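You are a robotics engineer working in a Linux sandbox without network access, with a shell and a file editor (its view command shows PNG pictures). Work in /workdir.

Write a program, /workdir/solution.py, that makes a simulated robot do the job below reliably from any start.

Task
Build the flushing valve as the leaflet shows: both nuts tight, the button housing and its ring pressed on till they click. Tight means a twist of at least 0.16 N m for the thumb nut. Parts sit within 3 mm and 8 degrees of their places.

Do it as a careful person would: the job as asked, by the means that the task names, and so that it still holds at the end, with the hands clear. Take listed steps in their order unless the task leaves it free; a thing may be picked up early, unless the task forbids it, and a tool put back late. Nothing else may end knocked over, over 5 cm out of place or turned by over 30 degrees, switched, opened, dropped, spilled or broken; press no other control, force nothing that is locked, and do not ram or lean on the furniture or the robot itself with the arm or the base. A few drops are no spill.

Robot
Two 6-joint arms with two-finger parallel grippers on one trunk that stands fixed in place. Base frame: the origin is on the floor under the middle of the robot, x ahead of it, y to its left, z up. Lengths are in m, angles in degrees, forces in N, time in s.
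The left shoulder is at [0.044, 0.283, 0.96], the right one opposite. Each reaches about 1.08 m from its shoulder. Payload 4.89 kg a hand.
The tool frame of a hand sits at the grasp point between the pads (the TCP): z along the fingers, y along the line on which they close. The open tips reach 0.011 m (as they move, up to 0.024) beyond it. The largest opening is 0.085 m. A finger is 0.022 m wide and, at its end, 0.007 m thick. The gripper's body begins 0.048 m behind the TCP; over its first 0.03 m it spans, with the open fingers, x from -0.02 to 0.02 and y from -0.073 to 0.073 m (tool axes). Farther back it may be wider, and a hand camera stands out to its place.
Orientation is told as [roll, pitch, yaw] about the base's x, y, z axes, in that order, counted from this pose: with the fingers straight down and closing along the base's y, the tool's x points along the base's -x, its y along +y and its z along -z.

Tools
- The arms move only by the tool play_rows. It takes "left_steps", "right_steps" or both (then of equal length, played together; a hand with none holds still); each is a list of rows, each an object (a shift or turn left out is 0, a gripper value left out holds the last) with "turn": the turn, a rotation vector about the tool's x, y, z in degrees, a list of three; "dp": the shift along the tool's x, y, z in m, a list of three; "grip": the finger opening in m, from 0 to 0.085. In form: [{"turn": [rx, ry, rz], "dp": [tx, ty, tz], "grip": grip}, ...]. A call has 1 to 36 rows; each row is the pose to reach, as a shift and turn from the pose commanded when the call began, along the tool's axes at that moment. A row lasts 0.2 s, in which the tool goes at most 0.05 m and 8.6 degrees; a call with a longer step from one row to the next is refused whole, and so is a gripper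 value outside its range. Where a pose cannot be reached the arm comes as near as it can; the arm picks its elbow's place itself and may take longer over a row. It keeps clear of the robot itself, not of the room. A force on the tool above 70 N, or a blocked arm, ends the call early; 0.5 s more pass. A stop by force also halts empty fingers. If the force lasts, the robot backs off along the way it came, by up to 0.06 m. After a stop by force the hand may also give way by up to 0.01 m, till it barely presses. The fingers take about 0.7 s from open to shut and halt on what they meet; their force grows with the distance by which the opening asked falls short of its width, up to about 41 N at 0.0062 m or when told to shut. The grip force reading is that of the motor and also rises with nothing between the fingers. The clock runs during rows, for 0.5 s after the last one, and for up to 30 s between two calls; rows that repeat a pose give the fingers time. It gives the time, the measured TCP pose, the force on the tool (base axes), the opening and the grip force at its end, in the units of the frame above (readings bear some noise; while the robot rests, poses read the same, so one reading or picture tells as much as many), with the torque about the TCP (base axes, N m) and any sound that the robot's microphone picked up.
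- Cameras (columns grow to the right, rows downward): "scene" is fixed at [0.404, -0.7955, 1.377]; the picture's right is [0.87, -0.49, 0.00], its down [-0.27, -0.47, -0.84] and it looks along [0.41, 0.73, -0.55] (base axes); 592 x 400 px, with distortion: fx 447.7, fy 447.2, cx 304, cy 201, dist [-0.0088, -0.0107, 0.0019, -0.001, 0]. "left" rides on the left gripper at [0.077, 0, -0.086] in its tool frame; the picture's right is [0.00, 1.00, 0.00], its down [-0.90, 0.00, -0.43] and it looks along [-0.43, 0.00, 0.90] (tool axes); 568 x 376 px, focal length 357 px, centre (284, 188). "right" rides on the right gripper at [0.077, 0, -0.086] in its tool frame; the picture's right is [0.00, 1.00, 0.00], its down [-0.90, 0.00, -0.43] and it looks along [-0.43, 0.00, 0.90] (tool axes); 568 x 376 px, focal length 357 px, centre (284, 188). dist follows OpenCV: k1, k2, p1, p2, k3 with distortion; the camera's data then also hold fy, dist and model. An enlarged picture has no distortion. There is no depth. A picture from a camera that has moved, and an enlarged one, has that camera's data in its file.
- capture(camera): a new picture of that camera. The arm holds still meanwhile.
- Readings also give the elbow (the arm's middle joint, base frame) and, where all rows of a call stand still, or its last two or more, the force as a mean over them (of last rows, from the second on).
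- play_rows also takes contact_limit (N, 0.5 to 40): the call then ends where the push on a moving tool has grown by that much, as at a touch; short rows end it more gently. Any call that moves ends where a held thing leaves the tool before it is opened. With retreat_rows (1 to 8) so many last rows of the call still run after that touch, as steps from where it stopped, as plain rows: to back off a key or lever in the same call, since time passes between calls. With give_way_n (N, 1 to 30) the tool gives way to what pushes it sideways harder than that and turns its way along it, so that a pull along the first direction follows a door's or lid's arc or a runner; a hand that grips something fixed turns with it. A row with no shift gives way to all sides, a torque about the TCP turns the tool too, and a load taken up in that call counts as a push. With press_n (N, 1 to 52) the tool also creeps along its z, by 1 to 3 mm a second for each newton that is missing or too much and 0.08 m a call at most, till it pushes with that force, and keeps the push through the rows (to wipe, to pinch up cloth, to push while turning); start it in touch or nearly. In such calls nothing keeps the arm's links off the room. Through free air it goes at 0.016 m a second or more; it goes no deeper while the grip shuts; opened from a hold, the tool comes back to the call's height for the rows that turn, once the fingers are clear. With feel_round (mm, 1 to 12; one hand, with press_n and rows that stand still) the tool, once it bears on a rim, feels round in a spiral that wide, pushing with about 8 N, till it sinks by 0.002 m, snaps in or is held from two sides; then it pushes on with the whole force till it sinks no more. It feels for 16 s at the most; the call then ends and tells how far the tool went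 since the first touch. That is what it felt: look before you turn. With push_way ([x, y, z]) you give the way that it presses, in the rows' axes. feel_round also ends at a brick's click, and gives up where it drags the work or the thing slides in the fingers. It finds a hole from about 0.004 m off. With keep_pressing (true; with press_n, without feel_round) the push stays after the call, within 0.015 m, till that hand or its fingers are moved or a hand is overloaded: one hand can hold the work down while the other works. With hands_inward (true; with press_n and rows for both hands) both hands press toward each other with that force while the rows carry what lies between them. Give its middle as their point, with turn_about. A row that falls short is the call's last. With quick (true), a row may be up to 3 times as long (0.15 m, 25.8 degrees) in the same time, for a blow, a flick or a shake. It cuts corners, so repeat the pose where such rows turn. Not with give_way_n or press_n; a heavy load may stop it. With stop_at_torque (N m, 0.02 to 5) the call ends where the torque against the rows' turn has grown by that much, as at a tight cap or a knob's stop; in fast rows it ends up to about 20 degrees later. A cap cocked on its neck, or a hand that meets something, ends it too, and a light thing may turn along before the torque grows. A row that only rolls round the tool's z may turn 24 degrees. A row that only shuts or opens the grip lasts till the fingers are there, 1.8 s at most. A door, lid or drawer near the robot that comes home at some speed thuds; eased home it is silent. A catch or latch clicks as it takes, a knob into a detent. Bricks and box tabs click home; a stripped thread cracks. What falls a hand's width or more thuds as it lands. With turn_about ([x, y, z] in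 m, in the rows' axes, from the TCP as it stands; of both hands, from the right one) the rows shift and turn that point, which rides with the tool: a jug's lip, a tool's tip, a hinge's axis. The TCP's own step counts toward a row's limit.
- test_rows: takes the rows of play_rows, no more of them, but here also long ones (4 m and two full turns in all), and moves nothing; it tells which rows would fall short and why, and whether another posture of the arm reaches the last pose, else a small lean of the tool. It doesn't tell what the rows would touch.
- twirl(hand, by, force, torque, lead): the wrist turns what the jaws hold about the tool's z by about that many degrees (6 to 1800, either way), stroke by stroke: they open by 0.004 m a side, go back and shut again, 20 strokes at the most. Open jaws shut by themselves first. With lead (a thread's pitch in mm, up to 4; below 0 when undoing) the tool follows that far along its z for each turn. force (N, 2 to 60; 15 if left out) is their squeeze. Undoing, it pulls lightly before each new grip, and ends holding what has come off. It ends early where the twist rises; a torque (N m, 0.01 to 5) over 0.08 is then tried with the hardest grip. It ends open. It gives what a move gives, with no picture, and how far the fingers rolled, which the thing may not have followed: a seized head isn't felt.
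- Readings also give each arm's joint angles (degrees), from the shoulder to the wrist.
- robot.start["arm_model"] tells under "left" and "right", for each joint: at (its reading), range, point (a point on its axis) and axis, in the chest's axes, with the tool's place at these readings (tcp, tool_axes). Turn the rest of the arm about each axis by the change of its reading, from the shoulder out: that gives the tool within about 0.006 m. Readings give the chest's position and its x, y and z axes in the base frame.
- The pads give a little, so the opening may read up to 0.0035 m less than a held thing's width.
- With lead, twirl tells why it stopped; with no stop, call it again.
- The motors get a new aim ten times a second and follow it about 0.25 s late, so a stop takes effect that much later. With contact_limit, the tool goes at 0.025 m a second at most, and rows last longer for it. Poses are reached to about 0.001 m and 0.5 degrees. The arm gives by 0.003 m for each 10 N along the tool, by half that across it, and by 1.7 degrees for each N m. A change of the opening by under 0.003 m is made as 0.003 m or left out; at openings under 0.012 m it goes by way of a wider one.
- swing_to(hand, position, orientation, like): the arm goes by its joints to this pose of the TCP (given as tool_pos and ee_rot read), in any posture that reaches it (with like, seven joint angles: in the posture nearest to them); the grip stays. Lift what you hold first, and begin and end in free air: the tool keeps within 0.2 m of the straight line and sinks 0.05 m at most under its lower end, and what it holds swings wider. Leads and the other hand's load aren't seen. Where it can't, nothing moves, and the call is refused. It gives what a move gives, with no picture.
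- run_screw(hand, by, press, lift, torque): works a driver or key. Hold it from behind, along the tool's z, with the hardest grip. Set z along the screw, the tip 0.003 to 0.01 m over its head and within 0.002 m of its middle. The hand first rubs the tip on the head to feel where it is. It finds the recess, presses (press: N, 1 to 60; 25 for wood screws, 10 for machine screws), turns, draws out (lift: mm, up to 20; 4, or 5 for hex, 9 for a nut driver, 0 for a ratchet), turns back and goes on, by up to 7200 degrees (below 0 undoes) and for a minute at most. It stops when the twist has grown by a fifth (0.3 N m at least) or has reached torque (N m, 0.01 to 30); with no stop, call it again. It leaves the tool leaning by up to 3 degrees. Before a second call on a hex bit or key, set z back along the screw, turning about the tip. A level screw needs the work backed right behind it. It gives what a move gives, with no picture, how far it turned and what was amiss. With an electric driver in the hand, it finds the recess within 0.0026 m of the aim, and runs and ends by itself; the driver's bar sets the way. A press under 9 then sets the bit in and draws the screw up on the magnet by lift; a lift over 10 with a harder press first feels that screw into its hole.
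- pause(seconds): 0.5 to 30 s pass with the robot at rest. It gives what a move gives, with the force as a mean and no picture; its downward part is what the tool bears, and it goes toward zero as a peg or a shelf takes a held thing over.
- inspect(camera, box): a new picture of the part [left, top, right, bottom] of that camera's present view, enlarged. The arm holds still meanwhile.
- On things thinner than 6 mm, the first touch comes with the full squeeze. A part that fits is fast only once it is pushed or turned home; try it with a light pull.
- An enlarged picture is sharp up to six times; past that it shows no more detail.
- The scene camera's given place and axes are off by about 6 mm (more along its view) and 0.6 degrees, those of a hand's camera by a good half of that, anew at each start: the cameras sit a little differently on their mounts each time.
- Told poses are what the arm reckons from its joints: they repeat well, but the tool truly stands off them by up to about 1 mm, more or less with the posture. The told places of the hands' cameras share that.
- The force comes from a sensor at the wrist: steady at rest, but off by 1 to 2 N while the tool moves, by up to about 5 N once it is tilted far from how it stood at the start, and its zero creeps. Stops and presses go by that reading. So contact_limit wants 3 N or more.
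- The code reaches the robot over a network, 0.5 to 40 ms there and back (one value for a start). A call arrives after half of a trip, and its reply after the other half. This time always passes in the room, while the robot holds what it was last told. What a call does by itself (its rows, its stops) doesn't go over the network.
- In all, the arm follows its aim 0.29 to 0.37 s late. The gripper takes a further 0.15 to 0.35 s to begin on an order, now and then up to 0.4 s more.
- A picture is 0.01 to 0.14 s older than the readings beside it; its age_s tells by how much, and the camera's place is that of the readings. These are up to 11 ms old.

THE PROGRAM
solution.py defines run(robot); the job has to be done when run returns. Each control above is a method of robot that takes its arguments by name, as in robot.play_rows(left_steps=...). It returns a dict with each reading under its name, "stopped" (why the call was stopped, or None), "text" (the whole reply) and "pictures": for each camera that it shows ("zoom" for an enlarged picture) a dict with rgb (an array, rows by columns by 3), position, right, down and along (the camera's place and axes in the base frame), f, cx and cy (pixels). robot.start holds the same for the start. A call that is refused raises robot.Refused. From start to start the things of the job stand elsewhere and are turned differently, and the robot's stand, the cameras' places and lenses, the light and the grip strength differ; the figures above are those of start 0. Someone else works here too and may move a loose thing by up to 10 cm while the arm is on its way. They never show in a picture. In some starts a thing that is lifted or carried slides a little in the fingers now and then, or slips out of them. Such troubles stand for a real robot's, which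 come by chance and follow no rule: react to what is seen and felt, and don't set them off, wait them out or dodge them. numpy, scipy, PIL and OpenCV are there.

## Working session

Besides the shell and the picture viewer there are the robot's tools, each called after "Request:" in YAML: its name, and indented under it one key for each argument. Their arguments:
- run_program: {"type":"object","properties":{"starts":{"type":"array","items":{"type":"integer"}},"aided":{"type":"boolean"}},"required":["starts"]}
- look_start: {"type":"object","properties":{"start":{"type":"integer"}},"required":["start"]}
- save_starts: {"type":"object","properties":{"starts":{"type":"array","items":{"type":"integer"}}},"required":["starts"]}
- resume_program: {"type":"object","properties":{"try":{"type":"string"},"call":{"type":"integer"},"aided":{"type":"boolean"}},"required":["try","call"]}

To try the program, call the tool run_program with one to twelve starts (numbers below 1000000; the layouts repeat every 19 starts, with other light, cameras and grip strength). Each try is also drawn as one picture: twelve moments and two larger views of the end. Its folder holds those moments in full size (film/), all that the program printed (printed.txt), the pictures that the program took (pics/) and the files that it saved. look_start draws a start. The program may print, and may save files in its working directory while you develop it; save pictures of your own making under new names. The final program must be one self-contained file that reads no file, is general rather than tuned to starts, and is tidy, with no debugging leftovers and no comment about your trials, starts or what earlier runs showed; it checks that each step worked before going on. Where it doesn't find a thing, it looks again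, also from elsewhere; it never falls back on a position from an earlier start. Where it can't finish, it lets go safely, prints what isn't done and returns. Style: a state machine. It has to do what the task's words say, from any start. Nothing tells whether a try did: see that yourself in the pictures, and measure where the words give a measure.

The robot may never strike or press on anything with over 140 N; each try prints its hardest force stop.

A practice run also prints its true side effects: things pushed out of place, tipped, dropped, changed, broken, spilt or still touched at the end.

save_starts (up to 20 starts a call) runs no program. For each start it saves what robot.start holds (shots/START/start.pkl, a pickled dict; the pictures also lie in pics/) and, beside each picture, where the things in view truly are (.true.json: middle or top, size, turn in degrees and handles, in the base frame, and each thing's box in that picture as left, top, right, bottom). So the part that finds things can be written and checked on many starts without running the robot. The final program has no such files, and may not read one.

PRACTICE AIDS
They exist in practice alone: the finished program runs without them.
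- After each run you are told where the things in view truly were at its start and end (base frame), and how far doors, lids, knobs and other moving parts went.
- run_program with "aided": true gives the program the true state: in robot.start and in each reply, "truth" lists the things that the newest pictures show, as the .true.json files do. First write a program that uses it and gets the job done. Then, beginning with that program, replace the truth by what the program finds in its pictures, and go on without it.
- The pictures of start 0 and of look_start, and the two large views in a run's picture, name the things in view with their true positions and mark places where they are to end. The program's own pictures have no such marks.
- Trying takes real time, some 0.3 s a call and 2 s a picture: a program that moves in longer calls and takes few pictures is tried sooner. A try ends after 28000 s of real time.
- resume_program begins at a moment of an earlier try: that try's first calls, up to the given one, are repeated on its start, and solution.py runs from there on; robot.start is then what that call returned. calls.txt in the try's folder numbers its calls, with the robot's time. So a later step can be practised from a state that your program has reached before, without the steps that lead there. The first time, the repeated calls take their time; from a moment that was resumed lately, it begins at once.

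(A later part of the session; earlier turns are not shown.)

```bash
cd /workdir && cat src/h_job.py
```

```text
# ---------------------------------------------------------------- the state machine

class State(Enum):
    PLAN = auto()
    SURVEY = auto()
    CALIBRATE = auto()
    DRAW_BASE = auto()
    PICK = auto()
    SET_DOWN = auto()
    AIM = auto()
    INSERT = auto()
    TIGHTEN = auto()
    PRESS = auto()
    CHECK = auto()
    RECOVER = auto()
    FINISH = auto()


class Job:
    # The effort that one step of the leaflet may take: a plan counts 1, a setback 3.
    PATIENCE = 90
    GOOD_SUPPORT, CERTAIN, CERTAIN_FALLEN = 0.5, 0.6, 0.66
    SURVEY_HEIGHT = 1.10
    # Where the left hand looks from (x, y, yaw), in two rounds; the right hand mirrors it.
    SURVEY_ROUNDS = (((0.62, 0.45, 0), (0.80, 0.45, 0), (0.80, 0.14, 0), (0.62, 0.14, 0)),
                     ((0.55, 0.60, 0), (0.85, 0.55, -40), (0.84, 0.30, -50), (0.72, 0.02, 0), (0.55, 0.28, 0)))
    # The hand's roll, the camera's distance and the hand's lean for the views of the base.
    CALIBRATION_VIEWS = ((0, 0.25, 0), (0, 0.30, -15), (-70, 0.33, 0), (-140, 0.25, 0), (-70, 0.27, 25),
                         (0, 0.33, 0), (70, 0.27, 25), (140, 0.32, 0), (70, 0.25, 0))
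    NUT_TORQUE, NUT_PITCH, NUT_TIPS = 0.22, 1.25, 11 * MM

    def __init__(self, robot):
        self.link = Link(robot)
        self.arms = [Arm(self.link, side) for side in ("left", "right")]
        self.bench = Bench(self.arms)
        self.effort, self.jams, self.searches = 0, 0, 0
        self.surveyed, self.fallen, self.base_spot = False, set(), None
        self.hold, self.holding, self.nut_is_tight = None, False, False
        self.set_down_at, self.seat_on_base = None, None

    @property
    def step(self):
        return STEPS[len(self.bench.fitted)]

    @property
    def seat(self):
        return self.bench.base.pose @ self.seat_on_base

    @property
    def fastening(self):
        """The state that is yet to fasten the step's part, if any."""
        if self.step.kind == "nut" and not self.nut_is_tight:
            return State.TIGHTEN
        return State.PRESS if self.step.press and not self.link.clicked else None

    def run(self, state=State.PLAN):
        while state:
            try:
                state = getattr(self, state.name.lower())()
            except Setback as setback:
                print(f"{state.name.lower()}: {setback}")
                self.effort += 3
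                hopeless = self.effort > self.PATIENCE + 9
                state = None if state is State.FINISH else State.FINISH if hopeless else State.RECOVER

    # ---- moving

    def carried(self, arm):
        """What the arm has in its fingers, as a list."""
        if not (self.holding and self.hold.arm is arm):
            return []
        self.hold.part.pose = arm.tool @ self.hold.in_hand
        return [self.hold.part]

    def clear_height(self, arm, tool, gap):
        """The least height, from the tool's own upward, at which the hand and its load pass over all that is near."""
        carried = self.carried(arm)
        hanging = np.vstack([box_corners(np.vstack([finger_boxes(gap), PALM_BOXES]))]
                            + [apply(self.hold.in_hand, part.shape.outline) for part in carried])
        tops = [part.top for part in self.bench.parts(but=carried)
                if norm((part.outline - tool[:3, 3])[:, :2]).min() < (0.11 if carried else 0.2)]
        rise = max(0, max(tops + [arm.table_z + 0.025]) + 0.016 - apply(tool, hanging)[:, 2].min())
        obstacles = self.bench.obstacles(but=carried)
        while rise < 0.2 and arm.clearance(arm.drawn_in(shifted(tool, rise * EZ)), gap, obstacles) < 0.008:
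            rise += 0.02
        return tool[2, 3] + rise

    def travel(self, arm, goal, gap=None):
        """Rises, crosses over all that stands near the way, comes down to the goal and comes to rest."""
        for other in self.arms:
            if other is not arm and goal is not arm.rest and norm((other.tool - other.rest)[:3, 3]) > 0.02:
                self.travel(other, other.rest)
        start = arm.tool
        way = [start, *arm.line(start, goal, 0.08, 14.5)]
        heights = ndimage.maximum_filter1d([self.clear_height(arm, tool, min(arm.gap, gap or OPEN)) for tool in way], 3)
        heights = np.minimum(np.maximum.accumulate(heights), np.maximum.accumulate(heights[::-1])[::-1])
        up, down = arm.column(start, heights[0] - start[2, 3])[1:], arm.column(goal, heights[-1] - goal[2, 3])[::-1]
        across = [arm.drawn_in(shifted(tool, (height - tool[2, 3]) * EZ)) for tool, height in zip(way, heights)][1:-1]
        if gap is not None and heights[0] > start[2, 3] + 0.005:
            arm.go(*up)
            up = []
        arm.go(*up, *across, *down, shift=0.03 if self.carried(arm) else arm.ROW_SHIFT, gap=gap)
        arm.pause()

    def grips(self):
        """Whether the fingers press on something as wide as the part."""
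        arm = self.hold.arm
        return arm.squeezes and -5.5 - self.hold.grip.gives < arm.gap / MM - self.hold.grip.width < 1.5

    def check_grip(self):
        if not self.grips():
            self.holding = False
            raise Setback(f"the {self.hold.part.kind} is not in the fingers")

    def let_go(self, spare, height):
        """Opens by this much (mm) and rises till the finger tips are over this height."""
        arm, gap = self.hold.arm, (self.hold.grip.width + spare) * MM
        self.carried(arm)
        arm.grip(gap)
        self.holding = False
        arm.go(*arm.column(arm.tool, max(0.003, height - lowest_finger(arm.tool, gap)))[1:], shift=0.02)

    def over_seat(self):
        """How far the held part is over its seat."""
        return self.carried(self.hold.arm)[0].place[2] - self.seat[2, 3]

    # ---- looking

    def locate(self, arm, part, window, turns=(0,), made_of=()):
        """Fits a part in an enlarged picture, within the window (m) round where it is thought to be."""
        carried = self.carried(arm)
        fit = part.find(arm.zoom(part.outline, window, carried), window, turns, self.bench.parts(but=[part, *made_of, *carried]))
        if fit.support < self.GOOD_SUPPORT:
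            raise Setback(f"the {part.kind} is not where it was")
        return fit

    def locate_valve(self, arm, window, within=6):
        parts = self.bench.valve
        valve = Part("base", parts[0].pose, Assembly(parts, [part for part in parts if part.kind in ("base", "bridge")]))
        self.bench.move_valve(self.locate(arm, valve, window, valve.turns(2, within), parts).standing_at(arm.table_z))

    def search_valve(self, found):
        """Finds the valve again and adds it to what is found, and so the step's part if it is on the way to its seat."""
        bench, step, place = self.bench, self.step, self.bench.base.place
        arm = min(self.arms, key=lambda arm: (arm.calibrated_from, arm.distance_to(place)))
        yaw = heading(place - arm.shoulder) + (0, 50, -50)[self.searches % 3]
        self.travel(arm, arm.drawn_in(pose(place + 0.24 * EZ, tool_axes(yaw))), OPEN)
        self.locate_valve(arm, 0.03, within=30)
        found += [part for part in bench.valve if part not in found]
        shape, seat = SHAPES[step.kind], bench.base.pose @ step.seat
        if step.kind in self.fallen & set(bench.missing(found)) and all(part.foot < seat[2, 3] - 0.01 for part in found
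                                                                        if part not in bench.valve):
            guesses = [shifted(seat, z * MM * EZ) for z in np.arange(0, step.entry - step.z + 2, 3)]
            shot = arm.zoom(np.vstack([apply(guess, shape.outline) for guess in guesses]), 0.012)
            fit = climb(shot, shape, match(shot, shape, guesses, 0.012, ANY_WAY, found, tries=10), found)
            part = Part(step.kind, fit.pose)
            if fit.certainty > self.CERTAIN_FALLEN and View(arm.capture(), ()).shows_colour_of(part):
                found.append(part)

    def search_view(self, arm, view, found, fallen):
        """Adds the missing parts that the view shows to what is found."""
        tried = set()
        while patches := [patch for patch in view.patches() if patch.tobytes() not in tried]:
            for patch in patches:
                tried.add(patch.tobytes())
                suspects = list(view.suspects(patch, self.bench.missing(found), fallen, self.bench.where_to_search()))
                if suspects and (part := self.identify(arm, suspects, found, fallen)):
                    for new in self.bench.set_base(part) if part.kind == "base" else [part]:
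                        found.append(new)
                        view.blot_out(new)

    def identify(self, arm, suspects, known, fallen):
        """The suspect, if any, that an enlarged picture confirms by its edges."""
        shot = arm.zoom(np.vstack([part.outline for part in suspects]), 0.02)
        fits = {part: part.find(shot, 0.02, part.turns(5), known) for part in suspects}
        for part in sorted(suspects, key=lambda part: -fits[part].certainty)[:4]:
            if part.kind in fallen:
                fits[part] = climb(shot, part.shape, fits[part], known)
        part = max(suspects, key=lambda part: fits[part].certainty + 0.05 * (tilt(fits[part].pose) < 2.5))
        if fits[part].certainty < (self.CERTAIN if tilt(fits[part].pose) < 2.5 else self.CERTAIN_FALLEN):
            return None
        if part.kind in fallen:
            part.take_pose(fits[part], arm.table_z)
        else:
            part.pose = fits[part].standing_at(arm.table_z)
        return part

    def measure_in_hand(self):
        """Finds how the part sits in the fingers; it may have slid down or swung between the pads."""
        hold, arm = self.hold, self.hold.arm
        part, tool = self.carried(arm)[0], arm.tool
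        shot = arm.zoom(np.vstack([part.outline, part.outline - 0.015 * EZ]), 0.006)
        seen = tool @ shifted(hold.in_hand, hold.misjudged)
        pinched_at = apply(tool, EZ * (finger_tip(arm.gap) - 0.005))

        def best_fit(shape, guesses, tries):
            spread = (2, 0.7, 3, 0.7, 5, 3 if part.kind in PERIODS else 0.1)
            return match(shot, shape, guesses, 0.008, spread, frame=tool[:3, :3], tries=tries)

        shapes = [part.shape.squashed(hold.in_hand[1, :3], min(1, (arm.gap / MM + more) / hold.grip.width))
                  for more in (-0.6, 0, 0.6, 1.2, 1.8)] if hold.grip.gives else [part.shape]
        fit, shape = max(((best_fit(shape, [seen], 1), shape) for shape in shapes), key=lambda pair: pair[0].merit())
        if fit.support < 0.85:
            angles = np.arange(-25, 25, np.degrees(2.5 * MM / norm(part.outline - pinched_at).max()))
            moved = best_fit(shape, [shifted(turned_about(seen, pinched_at, turn(tool[:3, 1], angle)), -slide * EZ)
                                     for angle in angles for slide in np.arange(0, max(MM, hold.depth(part.pose)), 0.004)], 16)
            fit = moved if moved.merit() > fit.merit() + 0.1 else fit
        if fit.support < self.GOOD_SUPPORT + 0.15:
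            raise Setback(f"the {part.kind} is not seen in the fingers")
        # A part does not rise in the fingers: what looks like that is an error of distance.
        rise = max(0, (apply(fit.pose @ inverse(seen), pinched_at) - pinched_at)[2])
        hold.in_hand = shifted(inverse(tool) @ shifted(fit.pose, rise * fit.sight / max(0.5, -fit.sight[2])), -hold.misjudged)

    # ---- the states

    def plan(self):
        """Chooses what to do next: survey, clear the way for the base, draw it near, shift a part, or fit one."""
        bench = self.bench
        self.effort += 1
        if len(bench.fitted) == len(STEPS) or self.effort > self.PATIENCE:
            return State.FINISH
        if not self.surveyed:
            return State.SURVEY
        if self.base_spot is None:
            self.base_spot = bench.base.place if bench.fitted and bench.builders(bench.base.place) else bench.base_spot()
        base_is_there = norm((self.base_spot - bench.base.place)[:2]) < 0.015 and bench.builders(bench.base.place)
        if base_is_there:
            self.base_spot = bench.base.place
        self.set_down_at, self.jams = None, 0
        return self.plan_for_next_part() if base_is_there else self.plan_for_base()

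    def plan_for_base(self):
        bench = self.bench
        if blocking := bench.in_the_way(self.base_spot):
            return self.plan_to_shift(blocking)
        self.hold = bench.base_hold(self.base_spot)
        return self.with_true_camera(State.DRAW_BASE) if self.hold else self.plan_to_shift(bench.neighbours(bench.base))

    def plan_for_next_part(self):
        """Far and awkward parts are brought near first, while the valve is still low."""
        bench, spot, step = self.bench, self.base_spot, self.step
        parts = [part for part in bench.loose if part.kind == step.kind]
        parts = [part for part in parts if bench.sits(part, step, step.near)] or parts
        if self.is_fitted(parts[0]):
            return self.count_as_fitted(parts[0])
        awkward = (part for part in bench.loose
                   if not bench.fitted and part not in parts and not bench.hold_to_fit(part, part.pose, spot))
        if shift := first(bench.hold_to_shift(part, spot) for part in awkward):
            self.hold, self.set_down_at = shift
            return self.with_true_camera(State.PICK)
        self.hold = first(bench.hold_to_fit(part, part.pose, spot, step) for part in parts)
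        return self.with_true_camera(State.PICK) if self.hold else self.plan_to_shift(parts, step)

    def plan_to_shift(self, parts, step=None):
        """Shifts one of these parts, or else what keeps the hands from them: the valve or another part."""
        bench, spot = self.bench, self.base_spot
        shift = first(bench.hold_to_shift(part, spot, step) for part in parts)
        if not shift and step and norm((parts[0].middle - bench.base.place)[:2]) < 0.15:
            with suppress(Setback):
                self.base_spot = bench.base_spot(away_from=parts[0])
                return self.plan_for_base()
        shift = shift or first(bench.hold_to_shift(other, spot) for part in parts for other in bench.neighbours(part))
        if not shift:
            raise Setback("no hand gets at what is needed next")
        self.hold, self.set_down_at = shift
        return self.with_true_camera(State.PICK)

    def with_true_camera(self, state):
        """That state, unless the hand's camera is yet to be calibrated, or can now be from nearer by."""
        arm = self.hold.arm
        can_do_better = arm.calibrated_from > Bench.BUILD_RADIUS >= arm.distance_to(self.bench.base.place)
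        return State.CALIBRATE if arm.calibrated_from == np.inf or can_do_better else state

    def is_fitted(self, part):
        return not self.fastening and self.bench.sits(part, self.step, self.step.near if self.step.press else 2.5)

    def count_as_fitted(self, part):
        part.pose = level(part.pose, self.bench.base.place[2] + self.step.z * MM)
        self.bench.loose.remove(part)
        self.bench.fitted.append(part)
        self.effort, self.hold, self.nut_is_tight, self.link.clicked = 0, None, False, False
        return State.PLAN

    def survey(self):
        """Looks over the table from above till the base and all loose parts are found, each time from other places."""
        bench, found, views = self.bench, [], []
        elsewhere = 0.04 * direction(137 * self.searches) * (self.searches > 0)
        for stations, fallen in zip(self.SURVEY_ROUNDS, (self.fallen, set(TIPPED) if self.fallen else ())):
            if bench.base:
                with suppress(Setback):
                    self.search_valve(found)
            for arm, (x, y, yaw) in product(self.arms, stations):
                station = pose(elsewhere + (x, arm.sign * y, self.SURVEY_HEIGHT), tool_axes(arm.sign * yaw))
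                self.travel(arm, arm.drawn_in(station), OPEN)
                views.append(View(arm.capture(), found))
                self.search_view(arm, views[-1], found, fallen)
            self.searches += 1
            if not bench.missing(found):
                bench.loose = [part for part in found if part not in bench.valve]
                bench.table, self.base_spot, self.surveyed = Table(views, found), None, True
                return State.PLAN
        self.effort += 6
        raise Setback(f"not found on the table: {', '.join(bench.missing(found))}")

    def calibrate(self):
        """Finds how the hand's camera sits on its mount, from views of the base from all round."""
        arm, bench, views = self.hold.arm, self.bench, []
        middle, ahead = apply(bench.base.pose, 0.07 * EZ), heading(bench.base.place - arm.shoulder)
        distance_to_base, obstacles = arm.distance_to(bench.base.place), bench.obstacles()
        for roll, distance, lean in self.CALIBRATION_VIEWS:
            axes = tool_axes(ahead + roll) @ turn(EY, lean) @ arm.mount[:3, :3]
            tool = pose(middle - distance * axes[:, 2], axes) @ inverse(arm.mount)
            tools = [turned_about(tool, middle, turn(direction(ahead - 90), tip)) for tip in range(0, 51, 10)]
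            tools = [shifted(tool, max(0, bench.valve_top + 0.035 - tool[2, 3]) * EZ) for tool in tools]
            for tool in [tool for tool in tools if arm.reaches(tool, 0.004) and arm.clearance(tool, OPEN, obstacles) > 0.015][:1]:
                self.travel(arm, tool, OPEN)
                fit = self.locate(arm, bench.base, 0.015, (0, 2, -2))
                views.append((arm.tool, inverse(arm.tool @ arm.mount) @ fit.pose))
                bench.move_valve(level(fit.pose))
        while len(views) >= 4:
            mount, found, misses = solve_mount(views, arm.mount, level(bench.base.pose, arm.table_z))
            if misses.max() < 0.7 * MM:
                arm.mount, arm.table_z = mount, found[2, 3]
                bench.move_valve(level(found))
                break
            if len(views) <= 5:
                raise Setback("the views of the base don't agree")
            del views[misses.argmax()]
        arm.calibrated_from = distance_to_base
        return State.PLAN

    def draw_base(self):
        """Takes the base by a post and slides it to its spot."""
        bench, hold, arm = self.bench, self.hold, self.hold.arm
        self.travel(arm, shifted(backed_off(hold.tool_for(bench.base.pose)), 0.03 * EZ), OPEN)
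        self.locate_valve(arm, 0.02)
        grasp = hold.tool_for(bench.base.pose)
        arm.go(backed_off(grasp), gap=hold.grip.opening)
        arm.go(grasp, contact_limit=4)
        arm.grip(0)
        gripped, start = self.grips(), arm.tool
        slid = gripped and arm.move(shifted(start, bench.post_shift(hold, self.base_spot)), contact_limit=25)
        bench.move_valve(bench.drawn(hold, (arm.tool - start)[:3, 3] * [1, 1, 0]))
        arm.grip(hold.grip.opening)
        arm.go(backed_off(arm.tool), shift=0.02)
        arm.go(shifted(arm.tool, 0.03 * EZ), gap=OPEN)
        arm.pause()
        if not slid:
            raise Setback("the base did not come along")
        self.locate_valve(arm, 0.03, within=50)
        self.surveyed = not self.fallen
        return State.PLAN

    def pick(self):
        """Looks at the part from close by, comes down round it, looks again and takes it."""
        hold, step = self.hold, self.step
        arm, part = hold.arm, hold.part

        def over_part(height):
            return shifted(hold.tool_for(part.pose), (hold.depth(part.pose) + height) * EZ)

        self.travel(arm, arm.drawn_in(over_part(0.035)), hold.grip.opening)
        part.take_pose(self.locate(arm, part, 0.02, part.turns(4, 8)), arm.table_z)
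        arm.go(over_part(0.006))
        arm.go(hold.tool_for(part.pose), contact_limit=5)
        fit = self.locate(arm, part, 0.005)
        part.take_pose(fit, arm.table_z)
        arm.settle_at(hold.tool_for(part.pose))
        hold.in_hand = inverse(arm.tool) @ part.pose
        hold.misjudged = (fit.pose[:3, 3] - part.place) @ arm.tool[:3, :3] * (not part.lies)
        in_place = part.kind == step.kind and self.bench.sits(part, step, step.near)
        arm.grip(0)
        self.holding = True
        self.check_grip()
        if in_place and (step.kind == "nut" or step.press):
            self.seat_on_base, self.nut_is_tight = step.seat, False
            return self.fastening or State.CHECK
        self.holding = arm.move(arm.drawn_in(shifted(arm.tool, 0.015 * EZ)), shift=0.005, contact_limit=8)
        if not self.holding:
            raise Setback(f"the {part.kind} did not come up")
        self.check_grip()
        return State.AIM if self.set_down_at is None else State.SET_DOWN

    def set_down(self):
        """Puts the held part on a free place of the table."""
        hold, part, arm = self.hold, self.hold.part, self.hold.arm
        place = shifted(self.set_down_at, (arm.table_z - TABLE_Z) * EZ)
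        self.travel(arm, arm.drawn_in(shifted(hold.tool_for(place), 0.04 * EZ)))
        for _ in range(2):
            self.check_grip()
            with suppress(Setback):
                self.measure_in_hand()
            if self.carried(arm)[0].foot > arm.table_z + 0.005:
                there = hold.tool_for(place)
                arm.move(shifted(there, 0.012 * EZ), shifted(there, -0.003 * EZ), shift=0.003, contact_limit=4)
            if self.carried(arm)[0].foot < arm.table_z + 0.005:
                break
        else:
            raise Setback(f"the {part.kind} met something over the table")
        self.let_go(hold.grip.spare, part.top + 0.03)
        arm.pause()
        if tilt(place) > 1:
            self.surveyed = False
        else:
            part.pose = level(part.pose, arm.table_z)
            part.pose = self.locate(arm, part, 0.01, part.turns(4, 8)).standing_at(arm.table_z)
        return State.PLAN

    def aim(self):
        """Measures the part in the fingers and its seat from one and the same pose beside the seat."""
        hold, bench, step, arm = self.hold, self.bench, self.step, self.hold.arm
        for _ in range(3):
            way = bench.way_in(hold, step)
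            if way is None:
                raise Setback(f"the {step.kind} can't be fitted as it is held")
            self.seat_on_base = inverse(bench.base.pose) @ way[0]
            self.travel(arm, way[1])
            self.check_grip()
            self.measure_in_hand()
            self.locate_valve(arm, 0.012)
            if tilt(self.carried(arm)[0].pose) < 2:
                break
        guide = bench.guide(step)
        if guide is not bench.base:
            shot = arm.zoom(guide.outline[guide.outline[:, 2] > guide.outline[:, 2].max() - 0.02], 0.006, self.carried(arm))
            fit = match(shot, guide.shape, [guide.pose], 0.002, (1, 1, 1, 0.05, 0.05, 0.1),
                        [part for part in bench.fitted if part is not guide])
            if fit.support < self.GOOD_SUPPORT:
                raise Setback(f"the {step.guide} is not seen clearly")
            off = (fit.standing_at(guide.pose[2, 3]) - bench.nominal(step))[:3, 3] * [1, 1, 0]
            self.seat_on_base = shifted(self.seat_on_base, off @ bench.base.pose[:3, :3])
        return State.INSERT

    def insert(self):
        """Brings the part over its seat and lowers it; if it bears on a rim, the hand feels round for the way in."""
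        arm, grip, step = self.hold.arm, self.hold.grip, self.step
        seated = self.hold.tool_for(self.seat)
        aside, in_line_at = step.aside or (0, step.entry)

        def at(height, x=0.0):
            return shifted(seated, self.bench.base.pose[:3, :3] @ [x, 0, height - step.z] * MM)

        arm.go(at(step.z + (arm.tool - seated)[2, 3] / MM, aside), shift=0.015)
        if arm.move(at(step.entry + 3, aside), contact_limit=5):
            arm.settle_at(at(step.entry + 3, aside))
            way = [at(in_line_at, aside), at(in_line_at)] if step.aside else []
            arm.move(*way, at(step.entry - 4 if grip.gives else step.z + (step.drop or -2)), shift=0.003, contact_limit=5)
        self.check_grip()
        far_enough = (step.entry - step.z - 1 if grip.gives else step.near) * MM
        if far_enough <= self.over_seat() < (in_line_at - step.z + 2) * MM:
            arm.push(8, feel_round=2)
            self.check_grip()
        if self.over_seat() >= far_enough:
            self.jams += 1
            if self.jams == 3:
                raise Setback(f"the {step.kind} does not go in")
            print(f"insert: the {step.kind} caught on its way in")
            return State.AIM
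        if grip.gives:
            # Squeezed, a soft part binds on its guide; eased, it slides down between the fingers.
            arm.grip((grip.width + 0.5) * MM)
            arm.pause(1.5)
            arm.move(at(step.z + 2), shift=0.004, contact_limit=8)
        return self.fastening or State.CHECK

    def tighten(self):
        """Runs the nut down its stud till the wrist feels the torque, taking it low down before each run."""
        arm, grip = self.hold.arm, self.hold.grip
        arm.grip((grip.width + 10) * MM)
        self.holding = False
        for _ in range(5):
            height = self.seat[2, 3] + self.NUT_TIPS + finger_tip(grip.width * MM)
            arm.move(shifted(arm.tool, (height - arm.tool[2, 3]) * EZ), contact_limit=5)
            reply = self.link.call("twirl", hand=arm.side, by=1800, force=15, torque=self.NUT_TORQUE, lead=self.NUT_PITCH)
            self.nut_is_tight = "torque" in (reply["stopped"] or "")
            if self.nut_is_tight:
                return State.CHECK
            if reply["stopped"]:
                break
        raise Setback("the nut does not get tight")

    def press(self):
        """Pushes the part on in the fingers and, if that isn't enough, with the finger tips, till it clicks."""
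        arm, (gap, height) = self.hold.arm, self.step.press
        arm.push(20)
        if self.link.clicked:
            return State.CHECK
        height = arm.table_z + height * MM
        self.let_go(8, height + 0.024)
        arm.grip(gap * MM)
        tips_on_part = pose(np.append(self.seat[:2, 3], height + finger_tip(gap * MM)), tool_axes(yaw_and_lean(arm.tool[:3, :3])[0]))
        arm.settle_at(shifted(tips_on_part, (arm.tool - tips_on_part)[2, 3] * EZ))
        arm.move(tips_on_part, shift=0.004, contact_limit=5)
        for force in (50, 52):
            if not self.link.clicked:
                arm.push(force)
        if gap:
            arm.grip((gap + 8) * MM)
        arm.go(shifted(tips_on_part, 0.03 * EZ), shift=0.01)
        if not self.link.clicked:
            raise Setback(f"the {self.step.kind} did not click")
        return State.CHECK

    def check(self):
        """Lets go, and looks whether the part sits in its place."""
        arm, part = self.hold.arm, self.hold.part
        self.let_go(8, max(self.bench.valve_top, Part(part.kind, self.seat).top) + 0.025)
        part.pose = level(self.seat)
        arm.go(shifted(arm.tool, 0.005 * EZ), gap=OPEN)
        arm.pause()
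        self.locate_valve(arm, 0.02, within=20)
        part.pose = level(self.seat)
        part.pose = self.locate(arm, part, 0.003).pose
        if not self.is_fitted(part):
            raise Setback(f"the {part.kind} is not in its place")
        return self.count_as_fitted(part)

    def recover(self):
        """Gets the hand clear and sets down what it still holds, so that all can be surveyed anew."""
        self.surveyed = False
        if not (hold := self.hold):
            return State.PLAN
        arm, part = hold.arm, hold.part
        self.fallen |= {part.kind} & set(TIPPED)
        self.holding = self.holding and self.grips()
        if self.carried(arm):
            axes = np.eye(3) if self.set_down_at is None else self.set_down_at[:3, :3]
            self.set_down_at = self.bench.free_place(hold, axes, self.base_spot)
            if self.set_down_at is None:
                raise Setback(f"there is no free place for the {part.kind}")
            return State.SET_DOWN
        self.bench.loose = [other for other in self.bench.loose if other is not part]
        if arm.tool[2, 3] < self.SURVEY_HEIGHT - 0.06:
            arm.grip(max(arm.gap, hold.grip.opening) if arm.gap > 5 * MM else 0.012)
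            arm.go(*arm.column(arm.tool, self.SURVEY_HEIGHT - 0.05 - arm.tool[2, 3])[1:], shift=0.02)
        self.hold = None
        return State.PLAN

    def finish(self):
        """Tells what isn't done, puts down what is still held, and draws both hands back."""
        if undone := [step.kind for step in STEPS[len(self.bench.fitted):]]:
            print("Not done:", ", ".join(undone))
        for arm in self.arms:
            for part in self.carried(arm):
                arm.move(shifted(arm.tool, (arm.table_z - part.foot) * EZ), shift=0.005, contact_limit=4)
                self.let_go(self.hold.grip.spare, self.bench.valve_top + 0.03)
        for arm in self.arms:
            self.travel(arm, arm.rest)
        return None


def run(robot):
    Job(robot).run()
```

```bash
cd /workdir && cat src/g_plan.py src/d_hand.py
```

```text
# ---------------------------------------------------------------- the leaflet's steps, and ways to hold the parts

ANY_YAW = tuple(range(0, 360, 15))


@dataclass(eq=False)
class Grip:
    """The hand's yaws against the part and, in mm: the width between the pads, the height of the finger tips
    over the part's foot, the pads' middle along the part's x, how much wider the fingers come down,
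    by how much a soft part is squeezed at most, and how much farther the hand reaches along its fingers.
    All this is told in the given frame on the part."""
    yaws: tuple
    width: float
    tips: float
    x: float = 0
    spare: float = 18
    gives: float = 0
    deeper: float = 0
    frame: np.ndarray = field(default_factory=pose)

    @property
    def opening(self):
        return (self.width + self.spare) * MM

    def in_hand(self, yaw, lean):
        """The part's pose in the tool's frame. The hand leans about the line on which it closes,
        by over 90 degrees if it comes from the part's foot; the pads then grip with their leading corner."""
        axes, sine = tool_axes(yaw) @ turn(EY, lean), np.sin(np.radians(lean))
        corner = -7.7 * np.sin(np.radians(2 * lean))
        over_tips = corner * sine + 11 * abs(sine) * (1 if abs(lean) <= 90 else -1)
        on_finger = np.array([corner * MM, 0, finger_tip(self.width * MM) - self.deeper * MM])
        return inverse(self.frame @ pose(np.array([self.x, 0, self.tips + over_tips]) * MM - axes @ on_finger, axes))


# A part is fitted with its first grip; the others only serve to move it on the table.
GRIPS = {
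    "seal": [Grip(ANY_YAW, 26, 5.5, gives=8)],
    "pipe": [Grip(ANY_YAW, 30, 83)],
    "large float": [Grip(ANY_YAW, 54, 18)],
    "small float": [Grip(ANY_YAW, 46, 4)],
    "bridge": [Grip((0, 180), 48, 1.5), Grip((90, 270), 46.7, 1.5, 34.6, 8), Grip((90, 270), 46.7, 1.5, -34.6, 8)],
    "nut": [Grip(ANY_YAW, 24.5, 8.5)],
    "housing": [Grip(ANY_YAW, 49, 22)],
    "small button": [Grip((90, 270), 15.4, 12, 12.2), Grip((0, 180), 39, 6, 6)],
    "large button": [Grip((0, 180), 39.8, 12, -7), Grip((90, 270), 23.4, 6, -8.2)],
    "ring": [Grip(ANY_YAW, 56, 1.5)],
}
# For parts that have fallen over: the width, the stretch (z) along which it can be gripped, and the x of that.
PINCHES = {"seal": (56, 0, 3, 0), "pipe": (30, 60, 75, 0), "large float": (54, 10, 24, 0), "small float": (46, 5, 15, 0),
           "nut": (24.5, 6, 14, 0), "housing": (49, 22, 32, 0), "ring": (56, 2, 10, 0),
           "small button": (38.5, 4, 20, 5), "large button": (39.8, 4, 20, 0)}
# The seal can't stand on its edge; it falls upright by itself when it is let go at this tilt.
SELF_RIGHTING = {"seal": 72}


def by_the_ends(kind, length, under):
    """The grip across both ends of a part that lies with this x (mm) at the bottom."""
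    up = np.sign(MIDDLES[kind][0] - under * MM)
    return Grip((0, 180), length, 2, frame=pose(np.array([under, 0, length / 2]) * MM, np.transpose([up * EY, EZ, up * EX])))


END_GRIPS = {kind: by_the_ends(kind, length, under) for kind, length, under in (
    ("large float", 34, 17), ("small float", 20, 13), ("nut", 17, 11), ("housing", 36, 15), ("ring", 15, 18),
    ("small button", 24.4, 4.5), ("large button", 24.4, 3.5))}


def is_on_its_face(kind, where):
    """Whether a button lies on its flat face; it then has to be rolled onto its back before it can be stood up."""
    return kind.endswith("button") and 60 < tilt(where) < 120 and tilt(where @ END_GRIPS[kind].frame) < 150


def pinch(kind, lean):
    width, low, high, x = PINCHES[kind]
    return Grip((0, 180) if kind in PERIODS else ANY_YAW, width, low if abs(lean) <= 90 else high, x,
                gives=GRIPS[kind][0].gives, deeper=5)


@dataclass(frozen=True)
class Step:
    """A part, what it is aimed at and, in mm in the base's frame: the height at which its foot meets that,
    the height and the x of its seat, how near to the seat it has to get in the fingers, how far over the seat
    it is let go, by how much it keeps aside (x) down to which height, and, if it has to click,
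    the gap and the height at which the finger tips press it."""
    kind: str
    guide: str
    entry: float
    z: float
    x: float = 0
    near: float = 4
    drop: float = 0
    aside: tuple = None
    press: tuple = None

    @property
    def seat(self):
        return pose(np.array([self.x, 0, self.z]) * MM)


STEPS = [
    Step("seal", "pin", 82, 30, near=12),
    Step("pipe", "pin", 82, 44, near=12),
    Step("large float", "pipe", 157, 56, near=60, drop=20),
    Step("small float", "pipe", 157, 90, near=45),
    Step("bridge", "base", 159, 135),
    Step("nut", "stud", 159, 145, x=45, near=11),
    Step("nut", "stud", 159, 145, x=-45, near=11),
    Step("housing", "pipe", 157, 145, near=10, press=(0, 171)),
    Step("small button", "housing", 181, 171, x=0.4, aside=(-3.5, 173.5)),
    Step("large button", "housing", 195, 171, aside=(-1.5, 186)),
    Step("ring", "housing", 195, 171, near=9, press=(45, 186)),
]
TWIRL_STROKE = (0, 30, 60, 90)
FINISHED_VALVE = np.vstack([SURFACES["base"]] + [apply(step.seat, SURFACES[step.kind]) for step in STEPS])


@dataclass
class Hold:
    """An arm's hold on a part: its pose in the tool's frame, and by how much the camera misjudges its place there."""
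    arm: Arm
    part: Part
    grip: Grip
    in_hand: np.ndarray
    misjudged: np.ndarray = 0

    def tool_for(self, where):
        """The tool's pose that puts the part at this pose."""
        return where @ inverse(self.in_hand)

    def depth(self, where):
        """How far the fingers reach down below the top of the part at this pose."""
        return Part(self.part.kind, where).top - lowest_finger(self.tool_for(where), self.grip.width * MM)

    def keep_off_table(self, where):
        """Takes the grip higher if the fingers would touch the table with the part at this pose."""
        tool = self.tool_for(where)
        short = Part(self.part.kind, where).foot + MM - lowest_finger(tool, self.grip.width * MM)
        self.in_hand = inverse(shifted(tool, max(0, short) * EZ)) @ where
        return self

    def is_handy(self, where):
        """Whether the pads stand level and the hand over the table with the part at this pose."""
        _, across, along = self.tool_for(where)[2, :3]
        return abs(across) < 0.35 and along < -0.25


def backed_off(tool):
    return shifted(tool, -0.09 * tool[:3, 2])


def first(options):
    return next(filter(None, options), None)


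def for_a_while(seconds, options):
    """Yields the options till trying them has taken this long."""
    deadline = time.process_time() + seconds
    return takewhile(lambda _: time.process_time() < deadline, options)


# ---------------------------------------------------------------- what stands on the table, and plans made from it

class Bench:
    BUILD_RADIUS, PICK_RADIUS = 0.834, 0.90
    LEANS = (0, 15, 30, 45, 60)
    SWING_LENGTH = 0.135

    def __init__(self, arms):
        self.arms = arms
        self.table = None
        self.base, self.loose, self.fitted = None, [], []

    @property
    def valve(self):
        return [self.base] + self.fitted if self.base else []

    @property
    def valve_top(self):
        return max(part.top for part in self.valve)

    def parts(self, but=()):
        return [part for part in self.valve + self.loose if part not in but]

    def obstacles(self, but=()):
        large = self.table.obstacles if self.table else np.zeros((0, 3))
        return np.vstack([large] + [part.surface for part in self.parts(but)])

    def missing(self, found):
        """The kinds of part that are still needed but not among these."""
        needed = Counter(["base"] + [step.kind for step in STEPS[len(self.fitted):]])
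        return needed - Counter(part.kind for part in found if part not in self.fitted)

    def where_to_search(self):
        return Table.GRID[self.table.room > 0.01 if self.table else Table.GRID[..., 0] < FARTHEST_X]

    def move_valve(self, base_pose):
        change = base_pose @ inverse(self.base.pose)
        for part in self.valve:
            part.pose = level(change @ part.pose)

    def set_base(self, found):
        """Puts the valve where the base was found, the same way round as before; gives its parts."""
        self.base = self.base or found
        flipped = found.pose[:3, 0] @ self.base.pose[:3, 0] < 0
        self.move_valve(found.pose @ pose(axes=turn(EZ, 180 * flipped)))
        return self.valve

    def nominal(self, step):
        """Where the step's guide stands if it is dead in line with the base."""
        return self.base.pose @ pose(step.x * MM * EX * (step.guide == "stud"))

    def guide(self, step):
        """The body at which the part of this step is aimed."""
        if step.guide in RODS:
            return Body(RODS[step.guide], self.nominal(step))
        return next(part for part in self.valve if part.kind == step.guide)

    def sits(self, part, step, over=2.5):
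        """Whether the part stands in line with this step's seat, and at most so many mm over it."""
        off = inverse(self.base.pose @ step.seat) @ part.pose
        return (norm(off[:2, 3]) < 2.5 * MM and -4 * MM < off[2, 3] < over * MM and tilt(off) < 6
                and abs(wrapped(heading(off[:3, 0]), PERIODS.get(part.kind, 1))) < 6)

    def builders(self, spot, spare=0.0):
        """The arms that can build the valve at this spot."""
        return [arm for arm in self.arms if arm.distance_to(spot) <= self.BUILD_RADIUS - spare]

    def room_to_come_down(self, hold, where, obstacles):
        """How much room the open hand has on its way down to the part at this pose; below zero if out of reach."""
        arm, tool = hold.arm, hold.tool_for(where)
        if not (hold.is_handy(where) and arm.reaches(tool, 0.002)
                and arm.reaches(shifted(tool, (hold.depth(where) + 5 * MM) * EZ), 0.002)):
            return -1.0
        return min(arm.clearance(step, hold.grip.opening, obstacles) for step in arm.column(tool, 0.2))

    def holds(self, part, where, arms, grip, lean, obstacles):
        """Yields the holds by which the part can be taken up at this pose, the easiest first."""
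        def strain(hold):
            posture = hold.arm.posture(hold.tool_for(where))
            return abs(posture.roll) + 1000 * posture.stretch

        holds = [Hold(arm, part, grip, grip.in_hand(yaw, lean)) for arm in arms for yaw in grip.yaws]
        tight = []
        for hold in sorted((hold.keep_off_table(where) for hold in holds if hold.is_handy(where)), key=strain):
            room = self.room_to_come_down(hold, where, obstacles)
            if room > 18 * MM:
                yield hold
            elif room > 4 * MM:
                tight.append((room, hold))
        yield from (hold for _, hold in sorted(tight, key=lambda entry: -entry[0]))

    def hold_to_fit(self, part, where, base_spot, step=None):
        """An upright hold by which an arm that builds can take the part and carry it to this step's seat;
        without a step, one that it can use however far the valve has grown."""
        if tilt(where) > 30:
            return None
        obstacles = self.obstacles(but=[part])
        if step is None:
            valve = apply(shifted(self.base.pose, base_spot - self.base.place), FINISHED_VALVE)
            obstacles = np.vstack([self.obstacles(but=[part, *self.valve]), valve])
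        holds = self.holds(part, where, self.builders(base_spot), GRIPS[part.kind][0], 0, obstacles)
        return next((hold for hold in for_a_while(2, holds) if step is None or self.way_in(hold, step)), None)

    def standing_holds(self, part):
        """Yields holds on a standing part that lean as little as may be, each with the axes to set it down with."""
        for leans, grip in product((self.LEANS[:-1], self.LEANS[-1:]), GRIPS[part.kind]):
            for lean in leans:
                for hold in islice(self.holds(part, part.pose, self.arms, grip, lean, self.obstacles(but=[part])), 4):
                    yield hold, np.eye(3)

    def tipping_holds(self, part, where, angle, end_grip=None):
        """Yields holds on a fallen part, each with axes to set it down with that give the grip's frame this tilt."""
        obstacles, frame = self.obstacles(but=[part]), end_grip.frame if end_grip else pose()
        for off, sign in product((10, -10, 0, 20, -20, 5, -5, 35, -35, 50, -50, 65, -65), (1, -1)):
            lean = sign * ((angle + tilt(where @ frame)) / 2 + off)
            for hold in islice(self.holds(part, where, self.arms, end_grip or pinch(part.kind, lean), lean, obstacles), 3):
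                axes = frame[:3, :3].T @ turn(hold.in_hand[1, :3], -sign * angle)
                there = resting(part.kind, self.base.place, axes)
                tool = hold.keep_off_table(there).tool_for(there)
                if (hold.is_handy(there) and apply(tool, box_corners(PALM_BOXES))[:, 2].min() > TABLE_Z + 6 * MM
                        and (end_grip or not is_on_its_face(part.kind, there))):
                    yield hold, axes

    def righting_holds(self, part, where):
        """Yields holds that stand a fallen part up, or get it a good way there."""
        if is_on_its_face(part.kind, where):
            return self.tipping_holds(part, where, min(180, 110 + tilt(where @ END_GRIPS[part.kind].frame)), END_GRIPS[part.kind])
        return self.tipping_holds(part, where, 0 if tilt(where) < 120 else SELF_RIGHTING.get(part.kind, 90))

    def hold_to_shift(self, part, base_spot, step=None):
        """A hold and a pose to which it can shift the part, if there are any. A fallen part is righted on the way,
        or else first brought to where that can be done."""
        ways = [self.standing_holds(part)] * int(tilt(part.pose) <= 30)
        if tilt(part.pose) > 10 and part.kind in PINCHES:
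            ways += [self.righting_holds(part, part.pose), self.tipping_holds(part, part.pose, 90 * round(tilt(part.pose) / 90))]
        if part.lies and (grip := END_GRIPS.get(part.kind)):
            ways += [self.tipping_holds(part, part.pose, 180 * round(tilt(part.pose @ grip.frame) / 180), grip)]
        for hold, axes in chain.from_iterable(for_a_while(10, way) for way in ways):
            where = self.free_place(hold, axes, base_spot, step)
            if where is not None:
                return hold, where
        return None

    def neighbours(self, part):
        near = [other for other in self.loose if other is not part and distance_from(footprint(part.outline), other.outline) < 0.08]
        return sorted(near, key=lambda other: norm(other.place - part.place))

    def way_in(self, hold, step):
        """The part's pose at its seat that leaves the hand most room, and a tool pose from which to aim at it."""
        arm, obstacles, ways = hold.arm, self.obstacles(but=[hold.part]), []
        radius = norm(hold.part.shape.outline[:, :2]).max()
        asides = [(0.02, 0.075, 0), (0.02, -0.075, 0)] if step.kind == "bridge" else [(radius + 0.012, 0, 0)]
        for yaw in range(0, 360, PERIODS.get(step.kind, 15)):
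            seat = self.base.pose @ step.seat @ pose(axes=turn(EZ, yaw))
            seated = shifted(hold.tool_for(seat), step.drop * MM * EZ)
            over = shifted(hold.tool_for(seat), (self.valve_top + 0.018 - seat[2, 3]) * EZ)
            lookouts = [shifted(over, -(over[:3, :3] @ aside) * [1, 1, 0]) for aside in asides]
            lookout = arm.drawn_in(max(lookouts, key=arm.reaches))
            if all(arm.reaches(tool) for tool in (lookout, over, seated)):
                room = min(arm.clearance(turned_about(seated, seat[:3, 3], turn(EZ, angle)), (hold.grip.width + 8) * MM, obstacles)
                           for angle in (TWIRL_STROKE if step.kind == "nut" else (0,)))
                ways.append((min(room, 0.008) - 1e-5 * abs(arm.posture(seated).roll), room, seat, lookout))
        ways = [way for way in ways if way[1] > 0.5 * MM]
        return max(ways, key=lambda way: way[0])[2:] if ways else None

    def base_way(self, spot):
        """The area that the base sweeps on its way to the spot."""
        return footprint(self.base.outline, self.base.outline + spot - self.base.place)

    def in_the_way(self, spot):
        """The loose parts that the base would come near on its way to the spot."""
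        way, now = self.base_way(spot), footprint(self.base.outline)
        return [part for part in self.loose
                if distance_from(way, part.outline) < min(0.02, distance_from(now, part.outline) - 3 * MM)]

    def base_spot(self, away_from=None):
        """The spot within reach, or well away from a given part, where building the valve takes the fewest extra moves."""
        def cost(spot):
            builders, blocking = self.builders(spot, 0.012), self.in_the_way(spot)
            far = [part for part in self.loose if part not in blocking
                   and all(arm.distance_to(part.place) > self.PICK_RADIUS for arm in builders)]
            way = norm(spot - self.base.place)
            return len(blocking) + len(far) + (way > 0) + 5 * way

        spots = [spot for spot in self.table.spots(self.base.place, 0.25, margin=0.09) if self.builders(spot, 0.012)]
        spots += [self.base.place] * bool(self.builders(self.base.place, 0.004))
        if away_from:
            spots = [spot for spot in spots if norm((spot - away_from.middle)[:2]) > 0.18 and away_from not in self.in_the_way(spot)]
        if not spots:
            raise Setback("the table has no spot for the base within reach")
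        return min(spots, key=cost)

    def free_place(self, hold, axes, base_spot, step=None):
        """A pose near by, with these axes but for the yaw, at which the held part is out of the way
        and handy for an arm that builds."""
        part, builders = hold.part, self.builders(base_spot)
        radius = norm((apply(resting(part.kind, np.zeros(3), axes), part.shape.outline))[:, :2]).max()
        areas = [(footprint(other.outline), 0.03) for other in self.loose if other is not part]
        areas += [(self.base_way(base_spot), 0.03), (footprint(self.base.outline + base_spot - self.base.place), 0.05)]
        areas += [(footprint(part.middle[None] + np.eye(3) * MM), 0.03 - radius)]
        margin = radius + (0.03 if tilt(part.pose) < 30 else 0.09)
        obstacles = self.obstacles(but=[part])
        spots = (spot for spot in self.table.spots(part.middle, 0.6, margin)
                 if any(arm.distance_to(spot) < self.PICK_RADIUS - 0.02 for arm in builders)
                 and hold.arm.distance_to(spot) < max(self.PICK_RADIUS, hold.arm.distance_to(part.middle))
                 and all(distance_from(area, spot[None]) > radius + berth for area, berth in areas))
        unturned = heading(hold.tool_for(part.pose)[:3, 1]) - heading(axes @ hold.in_hand[1, :3])
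        for spot, yaw in for_a_while(5, product(islice(spots, 0, 200, 7), (0, 30, -30, 60, -60, 90, -90, 135, -135, 180))):
            where = resting(part.kind, spot, turn(EZ, unturned + yaw) @ axes)
            if self.room_to_come_down(hold, where, obstacles) > 0.008 and self.is_handy(part, where, base_spot, step):
                return where
        return None

    def is_handy(self, part, where, base_spot, step):
        """Whether a hand can go on with the part once it is let go at this pose."""
        if tilt(where) > 75:
            return bool(first(self.righting_holds(part, where)))
        return bool(self.hold_to_fit(part, level(where, TABLE_Z), base_spot, step))

    def drawn(self, hold, shift):
        """The base's pose once its held post has been drawn by this shift; it swings round behind the post."""
        post = apply(self.base.pose, hold.grip.x * MM * EX)
        before = np.radians(wrapped(heading(post - self.base.place) - heading(shift)))
        after = 2 * np.arctan(np.tan(before / 2) * np.exp(-norm(shift) / self.SWING_LENGTH))
        return shifted(turned_about(self.base.pose, post, turn(EZ, np.degrees(after - before))), shift)

    def post_shift(self, hold, spot):
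        """How far to draw the held post to get the base to the spot."""
        shift = np.zeros(3)
        for _ in range(4):
            shift = shift + (spot - self.drawn(hold, shift)[:3, 3]) * [1, 1, 0]
        return shift

    def base_hold(self, spot):
        """The roomiest hold on a post by which the base can be drawn to the spot, if there is one."""
        own, others = self.obstacles(but=self.loose), self.obstacles(but=self.valve)
        marked = []
        for arm, x, yaw, lean in product(self.arms, (45, -45), ANY_YAW, (30, 45, 60)):
            grip = Grip((yaw,), 14, 55, x, 16, deeper=5)
            hold = Hold(arm, self.base, grip, grip.in_hand(yaw, lean))
            start = hold.tool_for(self.base.pose)
            end, before = shifted(start, self.post_shift(hold, spot)), backed_off(start)
            if all(arm.reaches(tool, 0.005) for tool in (before, start, end)):
                but_post = own[(norm((own - apply(self.base.pose, x * MM * EX))[:, :2]) > 8 * MM) | (own[:, 2] > start[2, 3] + 0.02)]
                room = min([arm.clearance(tool, grip.opening, but_post) for tool in arm.line(before, start, 0.03)]
                           + [arm.clearance(tool, grip.opening, own) for tool in arm.column(before, 0.2)]
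                           + [arm.clearance(tool, grip.opening, others)
                              for tool in [*arm.column(before, 0.2), start, *arm.line(start, end), *arm.column(backed_off(end), 0.2)]])
                if room > 4 * MM:
                    leading = unit(spot - self.base.place) @ self.base.pose[:3, 0] * np.sign(x)
                    marked.append((min(room, 0.012) + 0.005 * leading - 1e-4 * lean - 0.02 * arm.posture(start).stretch, hold))
        return max(marked, key=lambda entry: entry[0])[1] if marked else None

# ---------------------------------------------------------------- the hand and the room it needs

DOWN = np.diag([-1.0, 1.0, -1.0])
OPEN = 0.085
CAMERA_MOUNT = pose((0.077, 0, -0.086), turn(EY, -25.5) @ turn(EZ, 90))


def finger_tip(gap):
    """How far the finger tips reach beyond the TCP; they swing forward as they close."""
    return np.sqrt(0.0575 ** 2 - (gap / 2 - 0.0054) ** 2) - 0.0329


def tool_axes(yaw, lean=(0, 0, 0)):
    """The fingers down, turned by yaw, and then leant by the given turn (degrees, about a level axis)."""
    return turn(lean, 1) @ turn(EZ, yaw) @ DOWN


def yaw_and_lean(axes):
    lean = swing(-EZ, axes[:, 2])
    return heading(lean.T @ axes @ -EX), turn_vector(lean)


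def finger_boxes(gap):
    """Both fingers as boxes in the tool's frame: (low, high) for x, y and z."""
    half, tip = gap / 2, finger_tip(gap)
    boxes = np.array([[(-0.011, 0.011), (half, half + 0.0075), (tip - 0.038, tip)],
                      [(-0.0075, 0.0075), (half + 0.007, half + 0.0145), (tip - 0.040, tip - 0.002)],
                      [(-0.018, 0.018), (half - 0.002, half + 0.031), (tip - 0.075, tip - 0.038)]])
    mirrored = boxes.copy()
    mirrored[:, 1] = -boxes[:, 1, ::-1]
    return np.vstack([boxes, mirrored])


PALM_BOXES = np.array([[(-0.020, 0.020), (-0.068, 0.068), (-0.112, -0.048)],
                       [(-0.038, 0.038), (-0.038, 0.038), (-0.200, -0.112)],
                       [(0.060, 0.100), (-0.020, 0.020), (-0.125, -0.080)],
                       [(0.038, 0.075), (-0.010, 0.010), (-0.145, -0.110)],
                       [(-0.058, -0.030), (-0.018, 0.018), (-0.140, -0.098)]])


def finger_shape(gap):
    shape = Shape()
    for box in finger_boxes(gap):
        shape.box(*(box + [-0.0007, 0.0007]) / MM)
    return shape


def box_corners(boxes):
    return boxes[:, [0, 1, 2], list(product((0, 1), repeat=3))].reshape(-1, 3)


def lowest_finger(tool, gap):
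    return apply(tool, box_corners(finger_boxes(gap)))[:, 2].min()


def box_distance(points, boxes):
    """The least distance from the points to the boxes; below zero inside."""
    if not len(points):
        return np.inf
    outside = np.abs(points[:, None] - boxes.mean(2)) - (boxes[:, :, 1] - boxes[:, :, 0]) / 2
    return (norm(np.maximum(outside, 0)) + np.minimum(outside.max(2), 0)).min()


def segment_distance(points, a, b):
    share = np.clip((points - a) @ (b - a) / ((b - a) @ (b - a)), 0, 1)
    return norm(points - a - share[:, None] * (b - a)).min(initial=np.inf)


def surface_points(shape, spacing=0.005):
    """Points all over the outside of a shape."""
    points = []
    for solid in shape.solids:
        rim = solid.outline[:len(solid.outline) // 2]
        rim = np.vstack([np.linspace(a, b, 1 + int(norm(b - a) / spacing), endpoint=False)
                         for a, b in zip(rim, np.roll(rim, -1, 0))])
        middle, height = rim.mean(0), solid.high - solid.low
        points += [rim + z * EZ for z in np.linspace(0, height, 2 + int(height / spacing))]
        points += [middle + (rim - middle) * share + height * EZ for share in (0.33, 0.67)]
    points = np.vstack(points)
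    return points[np.unique(np.rint(points / (0.7 * spacing)), axis=0, return_index=True)[1]]


SURFACES = {kind: surface_points(shape) for kind, shape in SHAPES.items()}
```

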